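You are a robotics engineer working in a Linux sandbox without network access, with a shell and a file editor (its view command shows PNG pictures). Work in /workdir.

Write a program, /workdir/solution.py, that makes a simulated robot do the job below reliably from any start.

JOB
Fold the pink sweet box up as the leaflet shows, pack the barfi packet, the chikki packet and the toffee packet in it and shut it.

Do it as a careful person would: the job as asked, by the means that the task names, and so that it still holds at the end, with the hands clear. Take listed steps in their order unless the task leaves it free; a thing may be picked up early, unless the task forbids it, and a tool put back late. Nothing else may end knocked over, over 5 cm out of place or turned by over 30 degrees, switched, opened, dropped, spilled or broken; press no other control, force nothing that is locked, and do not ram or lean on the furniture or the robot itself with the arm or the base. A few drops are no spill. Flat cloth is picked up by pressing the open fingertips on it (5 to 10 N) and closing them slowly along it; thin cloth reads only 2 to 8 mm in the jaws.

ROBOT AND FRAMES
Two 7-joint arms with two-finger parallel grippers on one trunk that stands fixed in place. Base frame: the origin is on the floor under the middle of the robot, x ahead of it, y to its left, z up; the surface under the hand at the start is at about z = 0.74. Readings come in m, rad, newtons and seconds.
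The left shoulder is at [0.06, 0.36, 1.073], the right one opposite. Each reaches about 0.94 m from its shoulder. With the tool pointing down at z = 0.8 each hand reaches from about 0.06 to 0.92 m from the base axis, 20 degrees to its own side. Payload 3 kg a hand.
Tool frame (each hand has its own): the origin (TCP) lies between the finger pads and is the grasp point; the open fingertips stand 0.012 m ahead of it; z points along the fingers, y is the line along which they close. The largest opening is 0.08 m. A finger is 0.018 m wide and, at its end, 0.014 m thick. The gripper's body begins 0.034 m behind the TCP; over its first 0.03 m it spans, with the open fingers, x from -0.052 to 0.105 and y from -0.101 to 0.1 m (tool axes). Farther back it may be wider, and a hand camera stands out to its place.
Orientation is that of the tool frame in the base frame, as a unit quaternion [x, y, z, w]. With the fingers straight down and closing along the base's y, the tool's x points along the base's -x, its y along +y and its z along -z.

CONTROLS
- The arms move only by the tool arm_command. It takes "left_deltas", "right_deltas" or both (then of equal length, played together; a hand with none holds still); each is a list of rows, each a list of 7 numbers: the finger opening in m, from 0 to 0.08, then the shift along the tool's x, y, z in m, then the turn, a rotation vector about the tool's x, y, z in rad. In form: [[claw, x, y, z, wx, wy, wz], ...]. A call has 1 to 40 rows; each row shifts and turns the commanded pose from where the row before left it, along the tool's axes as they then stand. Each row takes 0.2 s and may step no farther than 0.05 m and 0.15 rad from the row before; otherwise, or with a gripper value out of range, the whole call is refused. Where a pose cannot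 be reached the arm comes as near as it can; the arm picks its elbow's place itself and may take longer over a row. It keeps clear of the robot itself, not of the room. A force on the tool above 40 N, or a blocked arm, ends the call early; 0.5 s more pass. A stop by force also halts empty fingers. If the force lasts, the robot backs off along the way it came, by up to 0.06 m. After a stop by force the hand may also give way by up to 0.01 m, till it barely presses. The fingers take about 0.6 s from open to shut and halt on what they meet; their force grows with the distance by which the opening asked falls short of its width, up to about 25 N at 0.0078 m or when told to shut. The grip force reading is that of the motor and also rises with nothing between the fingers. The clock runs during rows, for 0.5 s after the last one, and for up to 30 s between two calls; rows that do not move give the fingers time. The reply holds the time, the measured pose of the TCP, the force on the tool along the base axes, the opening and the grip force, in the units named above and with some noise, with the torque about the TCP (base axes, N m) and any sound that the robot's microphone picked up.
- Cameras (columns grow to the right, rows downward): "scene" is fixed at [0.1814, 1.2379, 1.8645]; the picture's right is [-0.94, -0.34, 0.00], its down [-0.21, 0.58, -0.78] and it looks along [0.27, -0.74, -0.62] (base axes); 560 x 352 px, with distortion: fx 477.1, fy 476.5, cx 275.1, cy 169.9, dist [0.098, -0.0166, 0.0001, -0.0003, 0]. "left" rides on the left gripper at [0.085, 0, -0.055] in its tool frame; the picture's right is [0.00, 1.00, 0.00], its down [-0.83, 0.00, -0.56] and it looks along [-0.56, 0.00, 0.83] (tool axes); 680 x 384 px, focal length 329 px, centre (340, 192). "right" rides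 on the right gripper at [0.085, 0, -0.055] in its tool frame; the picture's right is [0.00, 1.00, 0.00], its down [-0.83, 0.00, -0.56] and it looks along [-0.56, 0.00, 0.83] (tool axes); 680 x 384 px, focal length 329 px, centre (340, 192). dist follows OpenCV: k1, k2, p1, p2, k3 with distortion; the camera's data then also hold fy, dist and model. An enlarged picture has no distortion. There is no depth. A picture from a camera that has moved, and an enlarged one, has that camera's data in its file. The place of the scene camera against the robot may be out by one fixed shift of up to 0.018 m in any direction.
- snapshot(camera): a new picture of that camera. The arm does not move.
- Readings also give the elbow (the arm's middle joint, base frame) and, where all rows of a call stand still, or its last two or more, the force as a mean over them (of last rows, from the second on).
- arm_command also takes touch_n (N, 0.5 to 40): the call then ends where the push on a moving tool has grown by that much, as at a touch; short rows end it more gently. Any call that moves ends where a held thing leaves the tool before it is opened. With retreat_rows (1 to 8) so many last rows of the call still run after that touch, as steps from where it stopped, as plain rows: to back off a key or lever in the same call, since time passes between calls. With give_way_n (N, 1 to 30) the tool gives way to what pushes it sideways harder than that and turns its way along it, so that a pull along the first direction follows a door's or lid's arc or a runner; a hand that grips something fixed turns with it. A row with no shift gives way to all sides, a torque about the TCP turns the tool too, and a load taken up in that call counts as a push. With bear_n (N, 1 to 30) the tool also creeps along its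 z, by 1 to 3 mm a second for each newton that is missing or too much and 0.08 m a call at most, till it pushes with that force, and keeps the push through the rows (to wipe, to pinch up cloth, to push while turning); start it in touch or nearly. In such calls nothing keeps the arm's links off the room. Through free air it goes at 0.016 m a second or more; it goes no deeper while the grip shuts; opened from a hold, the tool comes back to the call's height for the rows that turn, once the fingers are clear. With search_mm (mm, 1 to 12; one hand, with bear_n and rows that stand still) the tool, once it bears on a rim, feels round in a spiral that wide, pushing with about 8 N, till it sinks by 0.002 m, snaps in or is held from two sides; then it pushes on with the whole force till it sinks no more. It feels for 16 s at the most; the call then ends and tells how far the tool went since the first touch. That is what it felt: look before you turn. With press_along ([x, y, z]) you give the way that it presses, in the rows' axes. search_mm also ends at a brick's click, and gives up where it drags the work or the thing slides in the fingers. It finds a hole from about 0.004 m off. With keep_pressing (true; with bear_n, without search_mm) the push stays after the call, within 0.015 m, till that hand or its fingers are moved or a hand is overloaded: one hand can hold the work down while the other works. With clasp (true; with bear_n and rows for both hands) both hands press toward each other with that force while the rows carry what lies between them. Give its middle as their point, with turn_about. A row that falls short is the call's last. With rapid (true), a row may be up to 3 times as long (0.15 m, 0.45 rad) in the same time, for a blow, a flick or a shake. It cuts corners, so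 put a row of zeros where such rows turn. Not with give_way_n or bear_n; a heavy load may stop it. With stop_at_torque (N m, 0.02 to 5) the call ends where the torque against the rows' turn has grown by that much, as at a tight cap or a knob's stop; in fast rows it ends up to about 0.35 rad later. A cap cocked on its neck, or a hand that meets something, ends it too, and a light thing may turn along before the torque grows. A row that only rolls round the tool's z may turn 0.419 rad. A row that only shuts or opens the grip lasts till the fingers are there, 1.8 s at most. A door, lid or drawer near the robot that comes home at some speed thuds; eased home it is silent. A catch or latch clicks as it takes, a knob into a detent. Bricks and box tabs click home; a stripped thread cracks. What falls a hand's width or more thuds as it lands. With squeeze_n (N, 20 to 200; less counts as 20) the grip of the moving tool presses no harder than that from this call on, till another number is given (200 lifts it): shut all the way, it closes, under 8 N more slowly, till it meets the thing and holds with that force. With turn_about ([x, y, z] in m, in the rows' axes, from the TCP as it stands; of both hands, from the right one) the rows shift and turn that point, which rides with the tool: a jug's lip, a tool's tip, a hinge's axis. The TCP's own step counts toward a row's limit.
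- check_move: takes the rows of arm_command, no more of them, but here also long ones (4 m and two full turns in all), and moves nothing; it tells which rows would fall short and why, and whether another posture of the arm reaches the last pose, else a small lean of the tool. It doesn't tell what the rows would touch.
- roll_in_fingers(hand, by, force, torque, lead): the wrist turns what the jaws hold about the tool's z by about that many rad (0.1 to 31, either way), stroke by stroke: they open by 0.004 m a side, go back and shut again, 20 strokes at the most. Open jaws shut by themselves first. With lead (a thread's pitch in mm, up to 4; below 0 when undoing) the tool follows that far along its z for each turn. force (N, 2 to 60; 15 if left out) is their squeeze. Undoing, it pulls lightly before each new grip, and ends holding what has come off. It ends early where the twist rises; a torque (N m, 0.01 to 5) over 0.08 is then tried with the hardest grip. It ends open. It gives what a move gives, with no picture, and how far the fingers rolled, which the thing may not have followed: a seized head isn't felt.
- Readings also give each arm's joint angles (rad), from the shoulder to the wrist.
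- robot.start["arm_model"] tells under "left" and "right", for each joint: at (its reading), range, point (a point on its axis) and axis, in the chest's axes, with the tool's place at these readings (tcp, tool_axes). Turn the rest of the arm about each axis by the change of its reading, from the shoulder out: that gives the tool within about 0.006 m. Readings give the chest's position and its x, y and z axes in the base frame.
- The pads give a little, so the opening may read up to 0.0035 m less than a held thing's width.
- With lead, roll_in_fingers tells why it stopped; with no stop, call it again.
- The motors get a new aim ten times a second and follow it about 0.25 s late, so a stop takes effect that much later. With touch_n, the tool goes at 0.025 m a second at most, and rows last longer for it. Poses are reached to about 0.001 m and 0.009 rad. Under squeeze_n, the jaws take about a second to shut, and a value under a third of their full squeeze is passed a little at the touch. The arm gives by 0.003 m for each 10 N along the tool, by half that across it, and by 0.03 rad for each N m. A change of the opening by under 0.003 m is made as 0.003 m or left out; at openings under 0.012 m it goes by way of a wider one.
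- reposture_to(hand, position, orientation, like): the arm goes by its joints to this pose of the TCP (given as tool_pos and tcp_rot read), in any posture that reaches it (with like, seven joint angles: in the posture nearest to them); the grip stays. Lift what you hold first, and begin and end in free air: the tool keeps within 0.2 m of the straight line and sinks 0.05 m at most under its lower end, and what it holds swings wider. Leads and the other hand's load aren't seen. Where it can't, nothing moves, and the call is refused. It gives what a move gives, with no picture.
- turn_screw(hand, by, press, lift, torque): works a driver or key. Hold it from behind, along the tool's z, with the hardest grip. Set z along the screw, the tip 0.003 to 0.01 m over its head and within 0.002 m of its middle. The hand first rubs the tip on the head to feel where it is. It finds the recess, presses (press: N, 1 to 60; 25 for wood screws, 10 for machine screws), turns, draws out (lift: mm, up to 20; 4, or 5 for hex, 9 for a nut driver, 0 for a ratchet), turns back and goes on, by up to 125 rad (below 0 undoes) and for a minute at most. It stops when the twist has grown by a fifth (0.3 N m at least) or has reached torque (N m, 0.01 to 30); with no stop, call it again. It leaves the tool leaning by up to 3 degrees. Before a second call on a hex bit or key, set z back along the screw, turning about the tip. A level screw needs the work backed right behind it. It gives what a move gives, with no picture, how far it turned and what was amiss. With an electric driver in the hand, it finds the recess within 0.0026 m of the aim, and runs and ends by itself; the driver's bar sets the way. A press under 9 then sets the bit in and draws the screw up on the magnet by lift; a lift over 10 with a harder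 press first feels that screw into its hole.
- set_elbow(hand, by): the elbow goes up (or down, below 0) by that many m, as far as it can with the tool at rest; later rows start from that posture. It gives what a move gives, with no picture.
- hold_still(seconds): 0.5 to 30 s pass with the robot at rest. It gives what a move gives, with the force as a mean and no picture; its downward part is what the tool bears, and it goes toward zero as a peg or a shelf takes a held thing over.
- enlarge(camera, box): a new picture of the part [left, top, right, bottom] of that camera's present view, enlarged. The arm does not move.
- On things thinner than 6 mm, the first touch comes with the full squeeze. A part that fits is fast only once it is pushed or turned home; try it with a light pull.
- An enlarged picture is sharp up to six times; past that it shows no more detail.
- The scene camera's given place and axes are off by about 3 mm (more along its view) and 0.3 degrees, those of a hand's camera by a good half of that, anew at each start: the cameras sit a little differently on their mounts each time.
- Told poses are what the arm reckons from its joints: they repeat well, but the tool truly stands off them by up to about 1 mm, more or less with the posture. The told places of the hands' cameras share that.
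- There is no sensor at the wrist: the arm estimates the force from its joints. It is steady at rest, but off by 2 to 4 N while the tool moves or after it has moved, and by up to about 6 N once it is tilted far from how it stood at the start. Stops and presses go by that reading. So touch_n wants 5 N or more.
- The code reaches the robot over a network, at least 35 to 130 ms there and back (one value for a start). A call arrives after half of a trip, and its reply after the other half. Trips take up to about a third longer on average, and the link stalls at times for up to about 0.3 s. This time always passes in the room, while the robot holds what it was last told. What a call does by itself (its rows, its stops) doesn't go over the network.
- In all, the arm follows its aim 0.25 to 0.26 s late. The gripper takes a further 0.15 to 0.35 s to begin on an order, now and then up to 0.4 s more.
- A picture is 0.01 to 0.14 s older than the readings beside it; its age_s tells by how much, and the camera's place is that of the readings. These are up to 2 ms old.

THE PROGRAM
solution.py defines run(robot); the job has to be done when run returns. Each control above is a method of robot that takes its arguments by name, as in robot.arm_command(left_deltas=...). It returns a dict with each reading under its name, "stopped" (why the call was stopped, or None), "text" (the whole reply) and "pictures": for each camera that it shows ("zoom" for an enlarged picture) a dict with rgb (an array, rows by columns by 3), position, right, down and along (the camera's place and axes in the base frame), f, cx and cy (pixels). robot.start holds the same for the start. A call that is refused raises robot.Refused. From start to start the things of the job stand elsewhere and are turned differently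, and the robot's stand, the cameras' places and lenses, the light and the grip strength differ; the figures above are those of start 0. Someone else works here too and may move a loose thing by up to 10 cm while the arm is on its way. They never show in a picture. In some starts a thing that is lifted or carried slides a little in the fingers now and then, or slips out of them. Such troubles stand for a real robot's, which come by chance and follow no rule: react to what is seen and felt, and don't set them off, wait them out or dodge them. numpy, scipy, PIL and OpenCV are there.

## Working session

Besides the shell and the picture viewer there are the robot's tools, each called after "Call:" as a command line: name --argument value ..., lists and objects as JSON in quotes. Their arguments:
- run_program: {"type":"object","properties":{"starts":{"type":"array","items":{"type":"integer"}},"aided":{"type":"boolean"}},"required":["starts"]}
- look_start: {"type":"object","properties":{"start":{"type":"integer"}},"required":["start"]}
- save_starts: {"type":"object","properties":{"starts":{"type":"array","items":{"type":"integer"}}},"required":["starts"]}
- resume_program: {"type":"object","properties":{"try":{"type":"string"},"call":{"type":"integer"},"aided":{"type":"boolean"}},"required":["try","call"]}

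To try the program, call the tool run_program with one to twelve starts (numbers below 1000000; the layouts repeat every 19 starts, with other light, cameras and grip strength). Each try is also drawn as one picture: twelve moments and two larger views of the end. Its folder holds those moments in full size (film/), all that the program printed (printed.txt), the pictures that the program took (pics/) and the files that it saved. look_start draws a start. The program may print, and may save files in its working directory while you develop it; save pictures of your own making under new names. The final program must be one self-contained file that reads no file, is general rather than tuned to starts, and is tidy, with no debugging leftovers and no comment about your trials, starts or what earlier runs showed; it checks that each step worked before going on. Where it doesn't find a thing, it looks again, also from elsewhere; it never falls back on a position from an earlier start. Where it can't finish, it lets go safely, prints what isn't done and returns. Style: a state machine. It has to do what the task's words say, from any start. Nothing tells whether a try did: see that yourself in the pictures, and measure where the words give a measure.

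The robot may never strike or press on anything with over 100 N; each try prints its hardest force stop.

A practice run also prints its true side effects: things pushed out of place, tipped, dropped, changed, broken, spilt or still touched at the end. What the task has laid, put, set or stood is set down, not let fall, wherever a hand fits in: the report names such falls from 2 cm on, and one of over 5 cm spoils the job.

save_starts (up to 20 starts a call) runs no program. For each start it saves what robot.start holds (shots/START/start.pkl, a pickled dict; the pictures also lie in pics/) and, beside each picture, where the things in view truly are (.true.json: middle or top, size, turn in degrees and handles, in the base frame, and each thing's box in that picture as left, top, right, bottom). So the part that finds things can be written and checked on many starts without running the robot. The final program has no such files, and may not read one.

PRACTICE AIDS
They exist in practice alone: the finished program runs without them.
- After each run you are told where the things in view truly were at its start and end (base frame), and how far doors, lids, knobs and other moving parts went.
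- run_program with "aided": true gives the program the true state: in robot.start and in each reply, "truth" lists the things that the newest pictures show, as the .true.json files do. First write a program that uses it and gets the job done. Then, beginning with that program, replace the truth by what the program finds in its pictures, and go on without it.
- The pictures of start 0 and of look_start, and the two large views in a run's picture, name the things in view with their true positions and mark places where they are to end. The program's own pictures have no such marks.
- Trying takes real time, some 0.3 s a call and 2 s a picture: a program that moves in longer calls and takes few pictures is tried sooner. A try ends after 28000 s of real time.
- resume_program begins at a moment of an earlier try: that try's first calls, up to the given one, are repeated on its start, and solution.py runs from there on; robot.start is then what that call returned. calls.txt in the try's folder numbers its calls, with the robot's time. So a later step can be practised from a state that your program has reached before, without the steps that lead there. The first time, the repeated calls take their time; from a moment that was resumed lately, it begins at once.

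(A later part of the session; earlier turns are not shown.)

```bash
cd /workdir && sed -n 560,1080p solution.py
```

```text
        pink = cv2.GaussianBlur(picture.layers[..., 2], (0, 0), 3)
        pink[[0, -1]] = pink[:, [0, -1]] = 0.6
        steps = np.arange(-shift, shift + 1, 7.0)
        origins = box.origin + np.stack(np.meshgrid(steps, steps, 0), -1).reshape(-1, 3)
        ranked = []
        for yaw in box.yaw + np.arange(-swing, swing + 1, 4.0):
            points = origins[:, None] + faces @ turn(Z, yaw).T
            cover = picture.sample(picture.project(points), pink).mean(1)
            ranked += [(cover[i], *origins[i, :2], yaw) for i in np.argsort(cover)[-12:]]
        places = []
        for _, *place in sorted(ranked, reverse=True):
            if len(places) < 6 and all(np.abs(np.subtract(place, p) * (1, 1, 2)).max() > 12 for p in places):
                places.append(place)
        return [box.placed(*place) for place in places]

    def calibrate(self, box, views):
        """From (side, picture) views of the flat blank: its place and both cameras' mounts."""
        def build(x):
            mounts = {LEFT: x[4:10], RIGHT: x[10:]}
            for side, picture in views:
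                picture.remount(mounts[side])
            return Box(x[:3], x[3]), mounts

        def pixels_at(x):
            frames = build(x)[0].frames()
            return np.vstack([picture.project(self.place(frames, *edges[:2]))
                              for (_, picture), edges in zip(views, found)])

        x = prior = vec(*box.origin, box.yaw, *np.zeros(12))
        spread = vec(20, 20, 0.8, 5, *2 * [1.6, 1.6, 3.5, 0.18, 0.18, 0.18])
        for reach in (10, 8, 6, 4, 3, 2, 2):
            found = [self.edge_offsets(build(x)[0], picture, reach) for _, picture in views]
            normals, offsets, weights = (np.concatenate([f[k] for f in found]) for k in (2, 3, 4))
            x = least_squares_step(pixels_at, x, normals, offsets, 0.4 * weights, prior, spread)
        return build(x)


def plan_grid(x0, x1, y0, y1, z, cell):
    return np.stack(np.meshgrid(np.arange(x0, x1, cell), np.arange(y0, y1, cell), z), -1)[:, :, 0]


def pink_middle(picture, z):
    """The middle of the largest pink patch on the table, or None."""
    grid = plan_grid(200, 1000, -500, 700, z, 4)
    pink = (picture.sample(picture.project(grid))[..., 2] > 0.7) & picture.shows(grid)
    count, labels, stats, _ = cv2.connectedComponentsWithStats(pink.astype(np.uint8))
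    if count > 1 and stats[1:, cv2.CC_STAT_AREA].max() > 2000:
        return grid[labels == 1 + stats[1:, cv2.CC_STAT_AREA].argmax()].mean(0)
    return None


def leaflet_foot(picture, blank_faces, y0, y1):
    """The least x of the leaflet standing behind the blank, between y0 and y1."""
    x, _, z = blank_faces.mean(0)
    grid = plan_grid(x + 60, x + 600, y0 - 300, y1 + 100, z, 4)
    light, _, pink = np.moveaxis(picture.sample(picture.project(grid)), -1, 0)
    card_light = np.median(picture.sample(picture.project(blank_faces))[:, 0])
    paper = ((light > 0.9 * card_light) & (pink < 0.7) & picture.shows(grid)).astype(np.uint8)
    paper = cv2.morphologyEx(paper, cv2.MORPH_OPEN, np.ones((3, 3)))
    paper = cv2.morphologyEx(paper, cv2.MORPH_CLOSE, np.ones((3, 3)))
    count, labels, stats, _ = cv2.connectedComponentsWithStats(paper)
    sheet = np.isin(labels, [k for k in range(1, count) if stats[k, cv2.CC_STAT_AREA] > 600])
    sheet &= (grid[..., 1] > y0) & (grid[..., 1] < y1)
    return grid[sheet][:, 0].min() if sheet.any() else np.inf


class Packet:
    """A flat packet with a coloured wrapper; a place is its top's middle and its yaw."""

    THICK, LABEL = 16.0, vec(0.93, 0.816, 0)

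    def __init__(self, name, length, width, colour):
        self.name, self.length, self.width, self.colour = name, length, width, colour

    def wrapper(self, picture):
        """Per pixel: the wrapper's colour, from about 0 to 1, and how white it is."""
        return np.dstack([self.colour(*cv2.split(picture.rgb), picture.layers[..., 0]), picture.rgb.min(2) + 10])

    def guess(self, picture, middle, reach):
        """The place round this middle where a rim of the packet's size and colour lies."""
        x, y, z = middle
        grid = plan_grid(x - reach, x + reach, y - reach, y + reach, z, 2)
        colour, light = np.moveaxis(picture.sample(picture.project(grid), self.wrapper(picture)), -1, 0)
        shown = picture.shows(grid)
        colour = np.float32(np.clip(colour, 0, 1) * shown)
        label = np.float32(np.clip(2 * light / np.median(light) - 2, 0, 1) * shown)
        offsets, best = plan_grid(-76, 77, -76, 77, 0, 2), (-np.inf, None)
        for yaw in range(0, 180, 5):
            beyond = (np.abs(offsets @ turn(Z, yaw))[..., :2] - (self.length / 2, self.width / 2)).max(-1)
            rim, around, inside = (np.float32(m) / m.sum() for m in (
                (beyond > -6) & (beyond < 2), (beyond > 8) & (beyond < 16), beyond < -6))
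            coloured = cv2.filter2D(colour, -1, rim - around, borderType=cv2.BORDER_CONSTANT)
            labelled = cv2.filter2D(label, -1, inside - around, borderType=cv2.BORDER_CONSTANT)
            score = coloured * (1 + np.maximum(labelled, 0))
            if score.max() > best[0]:
                best = score.max(), vec(*grid.reshape(-1, 3)[score.argmax()], yaw)
        return best[1]

    def outline(self, place, picture):
        """Points of the silhouette and the label's border, their outward ways, which are which."""
        eye = (picture.position - place[:3]) @ turn(Z, place[3])
        points, outward = [], []
        half = vec(self.length / 2, self.width / 2, 0)
        for out, along in ((U, V), (-U, V), (V, U), (-V, U)):
            low = -self.THICK * Z * ((eye - out * half) @ out > 0)
            for k in np.linspace(-0.8, 0.8, round(half @ along / 3)):
                p = (out + k * along) * half
                points += [p + low, p * self.LABEL]
                outward += [out, out]
        return np.array(points), np.array(outward), np.arange(len(points)) % 2 == 1

    def fit(self, picture, place):
        """The place fitted to the picture's edges, and the share of the outline found."""
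        def world(x, local):
            return x[:3] + local @ turn(Z, x[3]).T

        image, x = self.wrapper(picture), place
        face = picture.project(world(x, plan_grid(-35, 36, -14, 15, 0, 7)))
        label_up = np.median(picture.sample(face, image)[..., 0]) < 0.15
        for reach in (16, 12, 9, 6, 4, 3, 2):
            points, outward, on_label = (a[::1 if label_up else 2] for a in self.outline(x, picture))
            pixels, along = (picture.project(world(x, points + d)) for d in (0, np.cross(Z, outward)))
            normals = (along - pixels)[:, ::-1] * (-1, 1)
            normals /= np.linalg.norm(normals, axis=1, keepdims=True) + 1e-9
            steps = np.arange(-reach - 1, reach + 1.1, 0.5)
            colour, light = np.moveaxis(
                picture.sample(pixels[:, None] + normals[:, None] * steps[:, None], image), -1, 0)
            darker = (light[:, :-2] - light[:, 2:]) / light.max(1, keepdims=True) / 0.12
            rim = np.clip(3 * np.roll(colour, -4, 1)[:, 1:-1] + 0.5, 0, 1)
            paler = (colour[:, :-2] - colour[:, 2:]) / 0.15 * np.clip(3 * colour[:, :-2] + 0.5, 0, 1)
            offsets, clear = best_peaks(np.where(on_label[:, None], darker * rim, paler), steps[1:-1], reach)
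            shown = picture.shows(world(x, points))
            weights = shown * np.where(on_label, 1, 0.1) * clear ** 2 / (1 + (3 * offsets / reach) ** 2)
            x = least_squares_step(lambda y: picture.project(world(y, points)), x, normals, offsets,
                                   weights, place, vec(15, 15, 15, 8))
        return x, ((clear > 0.3) & shown).mean()

    def spot(self, picture, middle, reach):
        return self.fit(picture, self.guess(picture, middle, reach))


def green(r, g, b, light):
    return 7 * np.minimum(g - r, g - b) / light - 0.1


def orange(r, g, b, light):
    """Deeper in colour than wood, or, where it shines, of a hue between wood and pink."""
    deep = 4 * np.min([r - b, 3 * (r - g), 4 * (g - b)], 0) - light
    return np.maximum(deep, 14 * np.minimum(r - 2 * g + b, g - b - 0.3 * (r - g))) / light


def blue(r, g, b, light):
    return 7 * np.minimum(b - r, b - g) / light


PACKETS = Packet("barfi", 105, 54, green), Packet("chikki", 110, 46, orange), Packet("toffee", 95, 50, blue)


# ---------------------------------------------------------------- the folds
# Card springs back by about 60 degrees, so each crease is overfolded and held for a while.

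def outer_edge(R, toward, opening):
    """The outer edge of the fingertip that lies toward this direction."""
    return vec(0, np.sign(toward @ R[:, 1]) * (opening / 2 + FINGER), 12)


def on_arc(hinge, outward, angle, radius, off=0.0):
    """A point of a panel that is folded up from the table; off is toward its outside."""
    return (vec(*hinge, HALF_CARD) + outward * (radius * cos(angle) + off * sin(angle))
            + Z * (radius * sin(angle) - off * cos(angle)))


def lift_edge(arms, side, hinge, outward, length, upright, newtons, opening, top, lean_rate):
    """Push a fingertip against a flat panel's free edge and take the edge up with it."""
    point, R = outer_edge(upright, -outward, opening), tilt(upright, -outward, 8)
    p = vec(*hinge, 0) + outward * (length + 12)
    arms.travel(side, pose(p + 90 * Z, R, opening, point), pose(p + 8 * Z, R, None, point), step=30)
    arms.move(side, pose(p - 2.4 * Z, R, None, point), step=3)
    p[2] = max(arms.where(side, point)[2] - 0.2, -0.7)
    arms.move(side, pose(p, R, None, point))
    p -= 7 * outward
    arms.move(side, pose(p, R, None, point), step=2.5)
    push = {"bear_n": newtons, "press_along": (R.T @ -outward).tolist()}
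    arms.move(side, *7 * [pose(p, R, None, point)], **push)
    offset = arms.where(side, point) - on_arc(hinge, outward, 0, length)
    if offset @ outward > -8:
        arms.move(side, *[pose(on_arc(hinge, outward, a, length) + offset,
                               tilt(upright, -outward, 8 + lean_rate * a), None, point)
                          for a in range(4, top + 1, 4)], **push)
    arms.travel(side, pose(arms.where(side, point) + 30 * outward + 5 * Z, upright, None, point), step=10)


def push_front_over(arms, side):
    """Get a finger under the lifted front wall and push the wall well past upright."""
    hinge, R = (-HINGE_U, 50 * side), facing(90 * side)

    def at(angle, radius=59.4, shift=0):
        p = on_arc(hinge, -U, angle, radius, HALF_CARD)
        if angle < 90 and radius < 70:
            p = on_arc(hinge, -U, angle, 70.4, HALF_CARD) + U
            p[2] = max(2.5, p[2] - 10)
        return pose(p + shift, R, 80, outer_edge(R, U, 80))

    arms.travel(side, at(10, shift=90 * Z - 9 * U), at(10, shift=-9 * U), step=25)
    arms.move(side, *[at(a) for a in range(10, 143, 6)], step=8)
    arms.wait(7)
    arms.move(side, at(127), at(107, 62), at(92, 67), at(80, 95), step=10)


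def hook_back_up(arms):
    """With the front wall in the right hand: tip the blank and get the left jaws round the flap."""
    def hook(u, v, z, lean):
        return pose((u, v, z), turn(Z, 12) @ facing(180, 0, lean), 80, (9, 40, 0))

    def tipped(angle, slack):
        Q = turn(V, angle)
        p = vec(-HINGE_U + 348 * (1 - cos(angle)) - slack, 0, HALF_CARD + 348 * sin(angle))
        return pose(p + Q @ (-1, -62, 45), Q @ facing(-90, 0, -18))

    arms.travel(LEFT, hook(220, 230, 140, 40))
    arms.move(RIGHT, tipped(3, 3), tipped(8, 8), tipped(16, 8), tipped(24, 8), tipped(32, 8), step=15, swing=2.5)
    arms.travel(LEFT, hook(255, 150, 60, 40), hook(255, 110, 23, 40))
    arms.move(LEFT, hook(247, 77, 23, 40), step=6)
    if arms.width(RIGHT) < 1.5:
        raise Failed("the front wall slipped from the fingers")
    way_down = ((28, 34, 46), (22, 48, 58), (14, 60, 70), (6, 70, 80), (0, 70, 80))
    arms.move_both({LEFT: [hook(255 - a / 4, 77, z, lean) for a, z, lean in way_down],
                    RIGHT: [tipped(a, a / 4) for a, _, _ in way_down]}, step=12)


def swing_back_up(arms):
    """With the flap in the left jaws and the floor held: swing the back wall upright."""
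    def at(angle, shift=0):
        return pose(on_arc((HINGE_U, 77), U, angle, 201) + shift,
                    turn(Z, 12) @ facing(180, 0, max(70, 85 - angle / 4)), 80, (9, 40, 0))

    arms.move(LEFT, *[at(a) for a in range(28, 99, 10)], step=25)
    arms.wait(4)
    arms.move(LEFT, *[at(a) for a in range(88, 41, -10)], step=25)
    arms.move(LEFT, at(43, vec(0, 90, 10)), pose((130, 230, 270), facing(180, 0, 20)))


def push_back_over(arms):
    """Reach behind the half-raised lid and push the back wall well past upright."""
    def behind(p, azimuth=0, lean=0):
        return pose(p, facing(azimuth, lean), 0, (-9, 0, 12.6))

    def at(angle, radius):
        return behind(on_arc((HINGE_U, 15), U, angle, radius, HALF_CARD), 0, np.clip(angle / 4 - 10, 0, 20))

    swing = [at(a, 218) for a in range(41, 122, 8)]
    slide = [at(121 + 9 * k, 218 - 160 * k) for k in (0.25, 0.5, 0.75, 1)]
    arms.travel(LEFT, pose((130, 130, 290), facing(90), 0), behind((190, 60, 250), 30),
                behind((255, 15, 195)), behind((255, 15, 120)))
    arms.move(LEFT, *swing, step=25)
    arms.move(LEFT, *slide, step=15)
    arms.move(LEFT, at(138, 58), at(146, 58), at(154, 58), step=2)
    arms.wait(7)
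    arms.move(LEFT, *slide[::-1], *swing[:3:-1], step=25)
    arms.move(LEFT, behind((130, 15, 275), 0, 8), behind((60, 200, 290), 60))


# ear angle: turn of the hand, its lean, height, radius, opening, outward lean, back wall's angle
BACK_EAR_PATH = np.array([
    [-5, 0, 42, 42, 40, 44, 0, 83], [15, 5, 38, 43, 40, 36, 0, 86], [30, 22, 29, 46, 39, 24, 0, 87],
    [45, 42, 21, 44, 39, 20, 0, 87], [60, 62, 15, 43, 39, 20, 0, 86], [90, 90, 8, 40, 40, 20, 6, 82],
    [120, 90, 4, 39, 41, 20, 12, 75], [150, 90, 3, 39, 42, 20, 12, 71]], float)


def fold_back_ear(arms, side):
    """Take the ear between the fingers, under the lid's wing, and turn it inward."""
    def at(angle, shift=0):
        swivel, lean, z, radius, opening, out, wall = (
            np.interp(angle, BACK_EAR_PATH[:, 0], column) for column in BACK_EAR_PATH.T[1:])
        R = tilt(facing(side * (90 + swivel)), vec(-sin(swivel), side * cos(swivel), 0), lean)
        R = tilt(R, side * V, out)
        ahead = radius * sin(angle) - HALF_CARD * cos(angle)
        p = vec(HINGE_U + ((z - HALF_CARD) * cos(wall) - ahead) / sin(wall),
                side * (EAR_V + radius * cos(angle) + HALF_CARD * sin(angle)), z)
        rear = np.sign(vec(cos(swivel), side * sin(swivel), 0) @ R[:, 1])
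        return pose(p + shift, R, opening, (-9 * np.clip((angle - swivel) / 10, 0, 1), rear * opening / 2, 12))

    R, back = facing(90 * side, 0, 42 * side), arms.box.angles["back"]
    ear = min(arms.box.angles[f"{NAME[side]} back ear"], -5)
    u = HINGE_U - 22 + 45 * (cos(back) - sin(ear)) / sin(back)
    arms.travel(side, pose((u, 170 * side, 120), R, 80), pose((u, 162 * side, 46), R),
                pose((u, 130 * side, 42), R), step=25)
    arms.set_jaws(side, 44)
    for first, last in ((-5, 30), (30, 60), (60, 90), (90, 149)):
        arms.move(side, *[at(a) for a in np.linspace(first, last, 5)], step=8)
    arms.wait(6)
    R = facing(180, -6, 14 * side)
    arms.move(side, at(120), at(90), at(90, vec(-20, 0, 5)), pose((0, 82 * side, 82), R),
              pose((-5, 175 * side, 100), R), step=12)
    arms.move(side, pose((-30, 190 * side, 140), facing(90 * side, 0, 10 * side)))


def fold_front_ear(arms, side, top=148):
    """Sweep the ear inward with one finger, then squeeze it toward the front wall."""
    R, z = facing(90 * side, 0, 6 * side), 36

    def at(angle, shift=0):
        u = -HINGE_U + 39 * sin(angle) - HALF_CARD * cos(angle)
        u -= 30 + FINGER / 2 * (1 + np.clip(4 * cos(angle), -1, 1))
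        v = EAR_V + 39 * cos(angle) + HALF_CARD * sin(angle) + 9 * min(4 * sin(angle), 1)
        return pose(vec(u, side * v, z) + shift, R, 60)

    gap = 2 * HALF_CARD + 39 * sin(top)
    arms.travel(side, at(0, 80 * Z - 12 * U), at(0, -12 * U), step=30)
    arms.move(side, *[at(a) for a in range(0, 121, 10)], step=8)
    arms.move(side, pose((gap / 2 - 55.4, side * (EAR_V + 9 + 39 * cos(top)), z), R, gap), step=2)
    arms.wait(7)
    arms.move(side, pose((-45, 80 * side, z), R, 40), step=3)
    arms.move(side, pose((-45, 112 * side, z), R), step=8)
    arms.move(side, pose((-45, 112 * side, 100), R), pose((-45, 170 * side, 140), R), step=20)


def pull_back_upright(arms, side):
    """Draw the back wall forward by the lid's wing, so that its ears stand level."""
    R = facing(90 * side, 0, 12 * side)

    def at(u, v, z):
        return pose((u, side * v, z), R, 80, (0, 40 * np.sign(R[0, 1]), 12))

    arms.travel(side, at(60, 190, 170), at(125, 175, 125), at(125, 122, 125), step=30)
    arms.move(side, at(42, 122, 125), step=12)
    arms.move(side, at(85, 122, 125), at(85, 175, 130), step=15)


def behind_wall(side, *rows):
    """Poses for the outer finger's pad, from rows of v, z, outward lean and opening."""
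    return [pose((-4, side * v, z), facing(180, 0, side * lean), opening, (0, side * opening / 2, 12))
            for v, z, lean, opening in rows]


def raise_side(arms, side):
    """Raise the side panel with the inner finger, then stand it up with the outer one."""
    def inner(v, z, lean=0):
        return pose((-4, side * v, z), facing(180, 0, side * lean), 65, (0, -side * (32.5 + FINGER), 12))

    lift_edge(arms, side, (0, 167 * side), side * V, 72.3, facing(180), 8, 65, 64, 0.35)
    arms.move(side, inner(250, 30), inner(250, 5), step=10)
    arms.move(side, inner(236, 5), inner(231, 13), inner(226, 28, 4), step=5)
    arms.move(side, inner(217, 50, 10), inner(204, 71, 17), inner(185, 90, 25), inner(159, 105, 33),
              inner(128, 112, 40), inner(98, 108, 45), step=8)
    arms.move(side, *behind_wall(side, (125, 43, 45, 65), (110, 45, 45, 70), (98, 45, 45, 80),
                                 (99, 36, 37, 80)), step=8)


def crease_wall_top(arms, side):
    """Roll the palm over the wall's narrow top, so that both of its creases give."""
    R = facing(180, 0, 28 * side)
    arms.move(side, pose((-4, 89 * side, 86), R, None, PALM), step=8)
    arms.move(side, pose((-4, 89 * side, 72), R, None, PALM), step=3, touch_n=6)
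    if arms.where(side, PALM)[2] < 74.5:
        raise Failed("the side panel has not come up")
    for lean, inward, down, rounds in ((28, 3, 13, 8), (21, 2, 15, 2), (14, 1, 17, 2), (8, 0, 19, 2), (3, -2, 21, 5)):
        arms.palm_press(side, side * V, inward, down, facing(180, 0, lean * side), rounds)
    arms.wait(4)


def regain_wall(arms, side):
    """Stand up a creased wall that has sprung back, and get the jaws astride it again."""
    arms.travel(side, *behind_wall(side, (230, 140, 25, 80), (180, 85, 45, 80)))
    arms.move(side, *behind_wall(side, (143, 46, 45, 80), (97, 42, 45, 80), (96, 33, 30, 65),
                                 (96, 32, 15, 55), (97, 32, 0, 45)), step=6)


def seat_wall(arms, side):
    """Pinch the double wall till its tabs are over the slots, then press them in with the palm.

    A jolt ends only the round in which it comes, since the wall springs open if it is let go.
    """
    R = facing(180)

    def astride(z, opening):
        return pose((-4, side * (97 - opening / 2), z), R, opening)

    arms.move(side, pose((-4, arms.where(side, PALM)[1], 33), R), step=3)
    arms.move(side, astride(32, 50), astride(31, 28), step=2)
    arms.move(side, *[astride(31 + k, 28 - 2.2 * k) for k in range(1, 8)])
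    for opening in (10.2, 0, 10.2, 0, 10.2):
        with suppress(Failed):
            arms.nudge(side, -0.5 * side * V, 0)
            for _ in range(10):
                if arms.width(side) > 11.8:
                    arms.nudge(side, 3 * Z)
                    arms.nudge(side, np.clip(30 - arms.where(side)[2], -6, -2) * Z)
            arms.bear_down(side, 0, rounds=2)
            arms.nudge(side, 0.8 * side * V - 0.5 * Z, opening)
            arms.palm_press(side, -side * V, 5, 23, R, 12)
            if opening and arms.sounds.count("click") > 1:
                break
    if "click" in arms.sounds:
        press_tabs_home(arms, side, R)
    arms.move(side, pose(arms.where(side) + 2 * Z, R, 24))
    arms.rise(side, 110)


def press_tabs_home(arms, side, R):
    """Tabs click before they are all the way in: press once more, with the jaws clear of the wall."""
    for _ in range(2):
        with suppress(Failed):
            arms.bear_down(side, 0, rounds=2)
            arms.set_jaws(side, 16)
            arms.palm_press(side, -side * V, -2, 25, R, 10)
            return


def fold_wing(arms, side, top=155):
    """With the hand on its side, sweep the upright lid's wing in and squeeze it to the lid."""
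    R = facing(90 * side, 0, 80 * side)

    def at(angle, radius, opening, du=0, dv=0):
        p = (HINGE_U - radius * sin(angle) + HALF_CARD * cos(angle) + du,
             side * (83.6 + radius * cos(angle) + HALF_CARD * sin(angle) + dv), 133)
        return pose(p, R, opening, (0, -np.sign(R[0, 1]) * (opening / 2 + FINGER * (angle <= 90)), 12.6))

    for lean in (10, 35, 55, 70):
        arms.move(side, pose((40, 190 * side, 175), facing(90 * side, 0, lean * side), 60))
        arms.raise_elbow(side)
    arms.travel(side, at(0, 45, 60, 14, 40), at(0, 45, 60, 14), step=30)
    arms.move(side, *[at(*row) for row in (
        (0, 45, 60), (15, 45, 60, -3), (30, 45, 60, -5), (45, 46, 60, -5), (60, 47, 60, -4), (75, 49, 60, -2),
        (90, 50, 60), (105, 38, 60), (120, 40, 60))], step=6)
    arms.move(side, at(130, 39, 52), at(140, 39, 40), at(148, 39, 29),
              at(top, 39, 2 * HALF_CARD + 39 * sin(top)), step=4)
    arms.wait(6)
    arms.move(side, at(140, 39, 40), at(120, 40, 60), at(95, 38, 60), at(95, 38, 60, 0, 70),
              pose((20, 190 * side, 175), facing(90 * side, 0, 40 * side)), step=20)


def on_lid(lid, radius):
    """A point on the lid of the finished tray; at 0 the lid stands upright, at 90 it is shut."""
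    return vec(HINGE_U - radius * sin(lid), 0, RIM_Z + radius * cos(lid))


def fold_flap(arms):
    """Pinch the flap and keep it upright while the lid is laid back: that folds both creases."""
    def at(lid, lean=0, opening=None, lift=0):
        return pose(on_lid(lid, LID_LENGTH) + vec(-32 * sin(lean), 41, 32 * cos(lean) + lift),
                    facing(90, -lean), opening)

    lid = arms.box.angles["lid"]
    arms.travel(LEFT, pose((20, 170, 270), facing(90), 50), at(lid, lift=62), step=30)
    arms.move(LEFT, at(lid), step=20)
    arms.set_jaws(LEFT, 0)
    if arms.width(LEFT) < 1.5:
        raise Failed("the flap is not between the fingers")
    arms.move(LEFT, *[at(a) for a in np.linspace(lid, -90, 10)[1:]], at(-100, 7), at(-108, 15), at(-108, 22),
              step=12)
    arms.wait(6)
    arms.move(LEFT, at(-100, 10), at(-90, 3), at(-80), at(-70), step=12)
    arms.set_jaws(LEFT, 40)
    arms.rise(LEFT, 230)


def flap_guide(lid, flap, lean, radius=None, shift=0):
    """The left jaws astride the flap's crease: one finger drives the lid, one curls the flap."""
    if radius is None and lid + lean < 0:
        radius = 47 / sin(lid + flap + lean)
    elif radius is None:
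        radius = (50 * cos(lid + lean) - 2.5) / sin(flap)
    a = lid + flap
    p = on_lid(lid, LID_LENGTH) + min(radius, 49) * vec(-sin(a), 0, cos(a)) + HALF_CARD * vec(cos(a), 0, sin(a))
    p += vec(cos(lean), 0, -sin(lean)) * (25 + FINGER * np.clip((90 - lean - a) / 20, 0, 1))
    return pose(p + 30 * V + shift, facing(90, lean), 50, (0, 0, 12.6))


def lid_touch(lid, radius, lean, opening, finger, v):
    """A finger's front edge on the lid; finger is that edge's place across the hand."""
    p = on_lid(lid, radius) + HALF_CARD * vec(cos(lid), 0, sin(lid))
    return pose(p + v * V, facing(90, lean), opening, (0, finger * np.sign(facing(90)[0, 1]), 12.6))


# lid's angle, flap's angle, lean of the hand
TUCK_PATH = ((-35, 112, 25), (-28, 115, 24), (-15, 116, 21), (0, 117, 18), (10, 118, 14), (20, 119, 10),
             (30, 120, 3), (40, 120, -4), (46, 121, -9), (52, 121, -14), (56, 119, -17), (60, 115, -20))


def catch_lid(arms):
    """Get the fingers astride the flap's crease and curl the flap; gives the lid's angle then."""
    lid, flap = arms.box.angles["lid"], arms.box.angles["flap"]
    if lid < -45:
        path = [(lid, flap, 0, 46), (-52, 85, 10, 47), (-45, 100, 18, 47), *TUCK_PATH[:2]]
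    else:
        lids, _, leans = np.transpose(TUCK_PATH)
        lean = np.interp(lid + 12, lids, leans)
        path = [(lid, flap, lean), (lid + 8, 97, lean), (lid + 12, 116, lean)]
    arms.travel(LEFT, pose((90, 150, 280), facing(90), 50), flap_guide(*path[0], shift=8 * U + 60 * Z),
                flap_guide(*path[0], shift=8 * U + 6 * Z))
    arms.move(LEFT, *[flap_guide(*row) for row in path], step=8)
    return path[-1][0]


def tuck_flap(arms, lid):
    """Lower the lid from this angle till the flap is well behind the front wall."""
    arms.move(LEFT, *[flap_guide(*row) for row in TUCK_PATH if row[0] > lid], step=6)
    arms.move(LEFT, *[lid_touch(a, 57, lean, opening, opening / 2, 30)
                      for a, lean, opening in ((64, -15, 50), (70, -8, 52), (74, -5, 66), (80, -2, 66))], step=3)
    arms.wait(2)
    arms.nudge(LEFT, 20 * Z - 4 * U)
    arms.rise(LEFT, 200)


def press_lid(arms):
    """Press the tucked lid down level with the rim."""
    def at(lid):
        return lid_touch(lid, 88, 0, 0, -FINGER, 0)

    lid = min(arms.box.angles["lid"], 84)
    arms.travel(LEFT, pose((-20, 120, 200), facing(90), 0), at(lid - 35), at(lid - 8), step=25)
    arms.move(LEFT, *[at(a) for a in np.linspace(lid, 92, 6)], step=3)
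    arms.wait(6)
    arms.nudge(LEFT, 15 * Z)
    arms.rise(LEFT, 200)


# ---------------------------------------------------------------- packets out of place

LEAST_DEPTH = 7  # how far below a packet's top the fingertips have to get
```

```bash
cd /workdir && sed -n 1080,1570p solution.py
```

```text
LEAST_DEPTH = 7  # how far below a packet's top the fingertips have to get


def free_packet(arms, top, grip, R, width):
    """Feel on which side of the grip a packet has room, then press on its top and draw it that way."""
    def meets_something(p):
        arms.travel(RIGHT, pose(p + 45 * Z, R, 0), pose(p + 15 * Z, R), step=8)
        arms.move(RIGHT, pose(p - 10 * Z, R), step=2, touch_n=6)
        return arms.where(RIGHT)[2] > p[2] - LEAST_DEPTH

    across = R[:, 1]
    way = -across if meets_something(grip + (width / 2 + 17) * across) else across
    arms.rise(RIGHT, top[2] + 45)
    if meets_something(top):
        arms.nudge(RIGHT, -Z)
        arms.nudge(RIGHT, 34 * way, step=6, bear_n=7)
    arms.rise(RIGHT, 120)


def sweep_rim(arms, u):
    """Push a packet that has come to lie on the right wall's rim on into the box."""
    R, start = facing(180), vec(np.clip(u, -35, 0), -175, RIM_Z + 7)
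    arms.travel(RIGHT, pose(start + 120 * Z, R, 0), pose(start, R), step=20)
    arms.move(RIGHT, pose(start + 115 * V, R), step=5, touch_n=8)
    arms.nudge(RIGHT, -10 * V)
    arms.rise(RIGHT, 170)


# ---------------------------------------------------------------- the job

SIDE_PANELS = ("outer wall", "wall top", "inner wall")
OPEN_SHAPES = [{"lid": lid, "flap": -1.1 * lid} for lid in (-65, -30, 0)]
LID_SHAPES = [{"lid": lid, "flap": flap}
              for lid, flap in ((90, 88), (75, 101), (60, 105), (25, 76), (-15, 74), (-60, 71))]
TRIES = 10

Step = namedtuple("Step", "name is_done action")


class Job:
    """The steps of the job. Each has a check, which looks at the box, and an action."""

    def __init__(self, robot):
        self.robot, self.arms, self.card = robot, Arms(robot), Card()
        self.mounts = {side: np.zeros(6) for side in NAME}
        self.holder, self.grip = None, None
        self.leaflet, self.calibrated = None, False
        self.seated, self.handled, self.on_rim = set(), set(), None

    def steps(self):
        def fold(name, watcher, creases, span, least, action, *args):
            return Step(name, lambda: self.look(watcher, creases, span) >= least, lambda: action(*args))

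        yield Step("find the blank", lambda: self.leaflet is not None, self.survey)
        yield Step("calibrate the cameras", lambda: self.calibrated, self.calibrate)
        side = LEFT if self.arms.box.yaw < -5 and self.arms.stretch(LEFT, (-180, 40, 0)) > 295 else RIGHT
        yield fold("lift the front wall", side, ["front"], (0, 100), 6, self.lift_front, side)
        yield fold("fold the front wall", side, ["front"], (0, 100), 70, self.fold_front, side)
        yield fold("raise the back wall", LEFT, ["back"], (0, 100), 37, self.raise_back)
        yield fold("fold the back wall", LEFT, ["back"], (20, 100), 70, self.fold_back)
        for side in (RIGHT, LEFT):
            for ear, action in (("back ear", fold_back_ear), ("front ear", fold_front_ear)):
                crease = f"{NAME[side]} {ear}"
                yield fold(f"fold the {crease}", side, [crease], (-30, 100), 60, self.fold_ear, side, crease, action)
        yield fold("straighten the back wall", LEFT, ["back"], (40, 100), 81, self.straighten_back)
        for side in (LEFT, RIGHT):
            yield Step(f"roll the {NAME[side]} wall", lambda: self.is_rolled(side), lambda: self.roll(side))
        for side in (RIGHT, LEFT):
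            crease = f"{NAME[side]} wing"
            yield fold(f"fold the {crease}", side, [crease], (0, 110), 78, self.fold_wing, side)
        yield Step("fold the flap", lambda: self.lid_angle(OPEN_SHAPES) < -52, self.fold_flap)
        for level, packet in enumerate(PACKETS):
            yield Step(f"pack the {packet.name} packet", lambda: self.is_packed(packet),
                       lambda: self.pack(packet, level))
        yield Step("tuck the flap in", lambda: self.lid_angle(LID_SHAPES) > 50, self.tuck)
        yield Step("press the lid shut", lambda: self.lid_angle(LID_SHAPES) > 87, self.press_shut)

    # ---- looking

    def picture(self, side):
        hands = [(*self.arms.measured(s), hand_blocks(self.arms.width(s))) for s in NAME]
        data = self.robot.snapshot(camera=NAME[side])["pictures"][NAME[side]]
        return Picture(data, self.mounts[side], hands)

    def view(self, side, eye, azimuth, pitch):
        """Take a picture from a place in the base frame."""
        box = self.arms.box
        self.arms.travel(side, camera_pose(box.from_base(eye), azimuth - box.yaw, pitch))
        return self.picture(side)

    def park(self, side, *place):
        arms = self.arms
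        p, R = arms.aimed(side)
        if side == RIGHT and (arms.box.axes @ R)[1, 0] > 0.3:
            arms.move(side, (p + 60 * (Z - V), facing(180), None))
            arms.settle(side)
        arms.travel(side, arms.lookout(side, *place))
        if "meet the other arm" in arms.reply["text"]:
            arms.nudge(side, 70 * side * V + 20 * Z, step=15)
            arms.travel(side, arms.lookout(side, *place))
        elif "7 at its end" in arms.reply["text"]:
            arms.reposture(side, *arms.lookout(side, *place)[:2])

    def look(self, side, creases=(), span=None, shapes=({},)):
        """Find the box with this hand's camera; gives the fold of the creases named."""
        if side == self.holder:
            self.let_go()
        for place in ((), (260, 330), (150, 380)):
            self.park(side, *place)
            box, share = self.card.locate(self.arms.box, self.picture(side), creases, span, shapes)
            if share > 0.45:
                self.arms.box = box
                return box.angles[creases[0]] if creases else None
        raise Failed("the box is not to be seen")

    def expect(self, angles):
        self.arms.box = self.arms.box.folded(angles)

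    # ---- holding the box

    def let_go(self):
        arms, side, grip = self.arms, self.holder, self.grip
        self.holder = self.grip = None
        if side:
            if grip != "press":
                arms.bear_down(side, 0, rounds=1)
                arms.set_jaws(side, 30)
            arms.rise(side, 180)
            arms.move(side, pose((-50, 180 * side, 210), facing(90 * side, 0, 10 * side)))
            self.park(side)

    def press(self, side, u, v, R, newtons, opening=80):
        if (self.holder, self.grip) == (side, "press"):
            self.arms.rise(side, 60)
        else:
            self.let_go()
        self.holder, self.grip = side, "press"
        self.arms.press_on(side, u, v, R, newtons, opening)

    def pinch(self, side, v, lean, station, newtons=12, opening=45):
        """Hold the box by its front wall, and slide it to the station."""
        arms, R = self.arms, facing(90 * side, 0, lean * side)
        if (self.holder, self.grip) != (side, v) or arms.width(side) < 1.5:
            self.let_go()
            self.park(side)
            arms.settle(side)
            u = -59 - 50 * cos(arms.box.angles["front"])
            arms.travel(side, pose((-65, 170 * side, 210), R, opening), pose((-62, v * side, 180), R),
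                        pose((u, v * side, 110), R))
            self.holder, self.grip = side, "press"
            before = arms.box
            self.look(-side)
            if np.linalg.norm(arms.box.origin - before.origin) > 8:
                raise Failed("the box has been moved")
            touched = arms.move(side, pose((u, v * side, 46), R), step=5, touch_n=6)
            z = arms.where(side)[2] + 2 if touched else 46
            if z > 58:
                raise Failed("the fingers did not get round the front wall")
            self.grip = v
            arms.move(side, pose((-55, v * side, z), R, 0))
            if arms.width(side) > 6:
                arms.wait(1)
            if not 1.5 < arms.width(side) < 6:
                raise Failed("the front wall is not between the fingers")
            self.expect({"front": 89.5})
        self.slide(pose((-55, v * side, max(47, arms.where(side)[2])), R), *station)
        if newtons:
            arms.bear_down(side, newtons)
        self.look(-side)
        arms.settle(-side)

    def slide(self, grip, x, y):
        """Draw the box back, across, square and forward, which keeps it off the leaflet."""
        arms, side = self.arms, self.holder
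        (x0, y0, _), yaw = arms.box.origin, arms.box.yaw
        if max(abs(x - x0), abs(y - y0), 3 * abs(yaw)) > 12:
            for place in ((min(x, x0), y0, yaw), (min(x, x0), y, yaw), (min(x, x0), y, 0), (x, y, 0)):
                arms.box = arms.box.placed(*place)
                arms.move_both({side: [grip], -side: [arms.lookout(-side)]}, step=12, swing=2.3)

    def clear_hands(self):
        """Let go of everything and take both hands out of the way."""
        arms = self.arms
        if arms.carrying and arms.width(RIGHT) > 8:
            arms.nudge(RIGHT, -arms.where(RIGHT)[2] * Z, step=5, touch_n=6)
            arms.put_down(RIGHT)
        arms.carrying = False
        for side in sorted(NAME, key=lambda s: s == self.holder):
            if side == self.holder:
                self.let_go()
            elif arms.where(side)[2] < 220:
                arms.set_jaws(side, min(80, arms.width(side) + 12))
                arms.nudge(side, -70 * arms.aimed(side)[1][:, 2], step=15)
                arms.rise(side, 260)
            self.park(side)

    # ---- the tray

    def survey(self):
        arms = self.arms
        arms.rise(RIGHT, 280)
        for x, y in ((400, 130), (380, 260), (480, 0)):
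            picture = self.view(LEFT, (x, y, arms.box.origin[2] + 440), 180, 22)
            middle = pink_middle(picture, arms.box.origin[2])
            if middle is not None:
                box, share = self.card.locate(Box(middle, 0), picture, shift=140, swing=180)
                if share > 0.7:
                    arms.box = box
                    self.leaflet = leaflet_foot(picture, self.card.faces(box, picture), 90, 420)
                    return
        raise Failed("the blank is not to be seen")

    def calibrate(self):
        """Two views of the flat blank from each hand show how the cameras sit on their mounts."""
        arms, views = self.arms, []
        for side in (LEFT, RIGHT):
            self.park(-side, 330, 260)
            views.append((side, self.view(side, arms.box.origin + (-110, 0, 340), 180, 22)))
            self.park(side)
            views.append((side, self.picture(side)))
        self.park(LEFT)
        box, mounts = self.card.calibrate(self.card.locate(arms.box, views[0][1])[0], views)
        self.calibrated = all(self.card.evidence(box, picture)[1] > 0.75 for _, picture in views)
        if self.calibrated:
            arms.box, self.mounts = box, mounts
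        else:
            self.look(LEFT)

    def lift_front(self, side):
        self.press(-side, 60, -50 * side, facing(-90 * side, 0, -15 * side), 27)
        self.look(side)
        lift_edge(self.arms, side, (-HINGE_U, 40 * side), -U, 70.4, facing(90 * side), 10, 80, 45, 0.2)
        self.expect({"front": 13})

    def fold_front(self, side):
        if self.arms.box.angles["front"] < 5:
            self.lift_front(side)
        self.press(-side, 135, -55 * side, facing(-90 * side, 0, -15 * side), 25)
        self.look(side)
        push_front_over(self.arms, side)
        self.expect({"front": 83})

    def raise_back(self):
        arms = self.arms
        self.pinch(RIGHT, 62, 18, (np.clip(self.leaflet - 322, 425, 535), 180), newtons=0)
        hook_back_up(arms)
        arms.set_jaws(RIGHT, 30)
        self.grip = "press"
        arms.rise(RIGHT, 110)
        arms.press_on(RIGHT, -26, -70, facing(180, 2, -15), 20, opening=0)
        swing_back_up(arms)
        self.expect({"back": 46, "front": 83})

    def fold_back(self):
        self.let_go()
        self.press(RIGHT, 0, -200, facing(-90), 25)
        self.look(LEFT)
        push_back_over(self.arms)
        self.expect({"back": 82})

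    def hold_for(self, side):
        """The other hand holds the tray where this one has room at its side."""
        self.pinch(-side, 62, 18, (585, 265 if side == RIGHT else 180))

    def fold_ear(self, side, crease, action):
        self.hold_for(side)
        action(self.arms, side)
        self.expect({crease: 85, "back": 72})

    def straighten_back(self):
        self.hold_for(LEFT)
        pull_back_upright(self.arms, LEFT)
        self.expect({"back": 85})

    def is_rolled(self, side):
        creases = [f"{NAME[side]} {part}" for part in SIDE_PANELS]
        if self.look(side, creases, (0, 90)) < 80:
            return False
        self.expect(dict.fromkeys(creases + [f"{NAME[side]} {end} ear" for end in ("front", "back")], 90))
        return side in self.seated

    def roll(self, side):
        arms = self.arms
        self.hold_for(side)
        angle = arms.box.angles[f"{NAME[side]} outer wall"]
        if angle < 80:
            self.seated.discard(side)
            arms.sounds = ""
        if angle > 33:
            regain_wall(arms, side)
        else:
            arms.move(side, pose((0, 270 * side, 170), facing(180), 65))
            raise_side(arms, side)
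            crease_wall_top(arms, side)
        seat_wall(arms, side)
        arms.move(side, pose((-10, 180 * side, 150), facing(180)), step=25)
        if "click" in arms.sounds:
            self.seated.add(side)
        self.expect({f"{NAME[side]} {part}": 90 for part in SIDE_PANELS})

    # ---- the lid

    def lid_station(self):
        return np.clip(self.leaflet - 215, 500, 560), 165

    def fold_wing(self, side):
        self.pinch(-side, *((62, 18) if side == RIGHT else (28, 8)), self.lid_station())
        fold_wing(self.arms, side)
        self.expect({f"{NAME[side]} wing": 90})

    def fold_flap(self):
        self.pinch(RIGHT, 28, 8, self.lid_station())
        fold_flap(self.arms)
        self.expect({"lid": -65, "flap": 71})

    def lid_angle(self, shapes):
        self.look(LEFT, shapes=shapes)
        return self.arms.box.angles["lid"]

    def tuck(self):
        """The right hand holds the tray only until the lid comes up."""
        arms = self.arms
        if arms.box.angles["lid"] > 50:
            return
        self.park(RIGHT)
        if arms.box.angles["lid"] < -45:
            self.pinch(RIGHT, 33, 8, self.lid_station(), opening=26)
        lid = catch_lid(arms)
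        if self.holder:
            arms.bear_down(RIGHT, 0, rounds=1)
            arms.set_jaws(RIGHT, 30)
            self.holder = self.grip = None
            arms.rise(RIGHT, 95)
            arms.move(RIGHT, pose((-100, -60, 100), facing(-90, 0, -8)), pose((-100, -220, 180), facing(-90)))
        tuck_flap(arms, lid)

    def press_shut(self):
        if self.arms.box.angles["lid"] > 50:
            press_lid(self.arms)
        else:
            self.tuck()

    # ---- the packets

    def is_packed(self, packet):
        """The wrapper's colour shows within the box's opening, and none of it over the rim."""
        if packet not in self.handled:
            return False
        self.look(LEFT)
        box, grid = self.arms.box, plan_grid(-75, 50, -115, 115, RIM_Z + HALF_CARD, 2)
        opening = (np.abs(grid[..., :2]) < (51, 85)).all(-1)
        for eye, azimuth, pitch in (((-25, 0, 290), 180, 15), ((0, 130, 280), 90, 25)):
            picture = self.view(LEFT, box.to_base(eye), azimuth + box.yaw, pitch)
            colour = picture.sample(picture.project(box.to_base(grid)), packet.wrapper(picture))[..., 0]
            coloured = cv2.blur(np.clip(colour, 0, 1), (3, 3)) > 0.3  # evens out fringes along the card's edges
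            if (coloured & opening).sum() > 70:
                outside = grid[coloured & ~opening]
                self.on_rim = outside.mean(0) if len(outside) > 15 else None
                return self.on_rim is None
        self.on_rim = None
        return False

    def find(self, packet):
        """Look over the table for the packet, then measure it from near by, twice if it glares."""
        z = self.arms.box.origin[2] + 25
        for x, y in ((470, -240), (560, -130), (570, -260), (430, -20)):
            rough, share = packet.spot(self.view(RIGHT, (x, y, z + 380), 180, 20), (x + 140, y, z), 320)
            if share < 0.55:
                continue
            azimuth = (rough[3] - 70) % 180 + 70
            for back, pitch, least in ((90, 28, 0.55), (0, 12, 0.25)):
                eye = rough[:3] + vec(back * cos(azimuth), back * sin(azimuth), 240)
                place, share = packet.spot(self.view(RIGHT, eye, azimuth, pitch), rough[:3], 150)
                if share > least:
                    return place
        return None

    def move_box(self, x, y):
        self.park(RIGHT)
        self.pinch(LEFT, 62, 18, (x, y), newtons=0)
        self.let_go()

    def pack(self, packet, level):
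        """The lowest packet is held by one end with the other hanging down, to reach the floor."""
        arms = self.arms
        self.let_go()
        x, y = self.lid_station()
        if packet not in self.handled and arms.box.origin[1] > y + 40:
            self.move_box(x, y)
        self.handled.add(packet)
        self.park(LEFT, 260, 230)
        if self.on_rim is not None:
            sweep_rim(arms, self.on_rim[0])
            self.park(RIGHT)
            return
        place = self.find(packet)
        if place is None or (np.abs(arms.box.from_base(place[:3]))[:2] < (170, 205)).all():
            self.move_box(min(x, 530), y + 80)
            raise Failed(f"the {packet.name} packet does not lie in the open")
        offset = self.pick(packet, place, *((42, 15) if level == 0 else (0, 0)))
        self.put(packet, offset, (41, 36, 43)[level])

    def pick(self, packet, place, offset, pitch):
        """Grip the packet so far off its middle, away from the camera if the arm reaches there."""
        arms = self.arms
        azimuth = (place[3] - 70) % 180 + 70 - arms.box.yaw
        along, top = vec(cos(azimuth), sin(azimuth), 0), arms.box.from_base(place[:3])
        if arms.stretch(RIGHT, top - offset * along + tilt(facing(azimuth), -along, pitch) @ WRIST) > 750:
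            offset, pitch = -offset, -pitch
        p, R = top - offset * along, tilt(facing(azimuth), -along, pitch)
        arms.travel(RIGHT, pose(p + 110 * Z, R, packet.width + 22), pose(p + 45 * Z, R))
        self.check_place(packet, place)
        arms.move(RIGHT, pose(p + 8 * Z, R), step=15)
        arms.move(RIGHT, pose(p - 18 * Z, R), step=2, touch_n=6)
        if arms.where(RIGHT)[2] - 9 * abs(sin(pitch)) > p[2] - LEAST_DEPTH:
            arms.move(RIGHT, pose(p + 45 * Z, R), step=15)
            self.check_place(packet, place)
            free_packet(arms, top, p, facing(azimuth), packet.width)
            raise Failed(f"the fingers had no room beside the {packet.name} packet")
        arms.nudge(RIGHT, 6.5 * Z)
        arms.set_jaws(RIGHT, 0, squeeze_n=20)
        arms.carrying = True
        arms.rise(RIGHT, 85)
        self.check_grip(packet)
        return offset

    def check_place(self, packet, place):
        again, share = packet.fit(self.picture(RIGHT), place)
        if share < 0.25 or np.linalg.norm((again - place)[:2]) > 7:
            raise Failed(f"the {packet.name} packet has been moved")

    def check_grip(self, packet):
        if abs(self.arms.width(RIGHT) - packet.width) > 6:
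            raise Failed(f"the {packet.name} packet is not in the fingers")

    def put(self, packet, offset, height):
        arms, R, p = self.arms, facing(90, -7), vec(5, -offset, height)
        arms.move(RIGHT, pose((-30, -250, 90), R), step=30)
        for _ in range(3):
            self.look(LEFT)
            self.check_grip(packet)
            arms.travel(RIGHT, pose((-20, -220, 140), R), pose(p - 100 * R[:, 2], R))
            self.check_grip(packet)
            arms.move(RIGHT, pose(p - 55 * R[:, 2], R), step=12)
            arms.move(RIGHT, pose(p, R), step=4, touch_n=6)
            if arms.where(RIGHT)[2] < height + 18:
                arms.put_down(RIGHT)
                arms.move(RIGHT, pose(p - 130 * R[:, 2], R), step=20)
                arms.move(RIGHT, pose((-30, -250, 220), facing(165)))
                arms.settle(RIGHT)
                return
            arms.move(RIGHT, pose(p - 110 * R[:, 2], R), pose((-30, -250, 140), R), step=20)
        raise Failed(f"the {packet.name} packet does not go into the box")


# ---------------------------------------------------------------- the state machine

State = Enum("State", "NEXT CHECK ACT RECOVER FINISH END")


def run(robot):
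    """Each step: look, act, check by looking again. After a trouble the hands are cleared first."""
    job = Job(robot)
    steps, state = job.steps(), State.NEXT
    while state is not State.END:
        try:
            if state is State.NEXT:
                step, tries, troubles = next(steps, None), 0, 0
                state = State.CHECK if step else State.FINISH
            elif state is State.CHECK:
                if step.is_done() and tries > 0:
                    state = State.NEXT
                else:
                    state = State.ACT if tries < TRIES else State.FINISH
            elif state is State.ACT:
                tries += 1
                step.action()
                state = State.CHECK
            elif state is State.RECOVER:
                job.clear_hands()
                state = State.CHECK
            elif state is State.FINISH:
                undone = [s.name for s in (step, *steps) if s]
                print(f"Not done: {', '.join(undone)}." if undone else "The box is packed and shut.")
                state = State.END
                job.clear_hands()
        except (Failed, robot.Refused) as trouble:
            print(f"{step.name if step else 'finish'}: {trouble}")
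            troubles += 1
            if state is not State.END:
                state = State.RECOVER if troubles <= TRIES + 2 else State.FINISH
```

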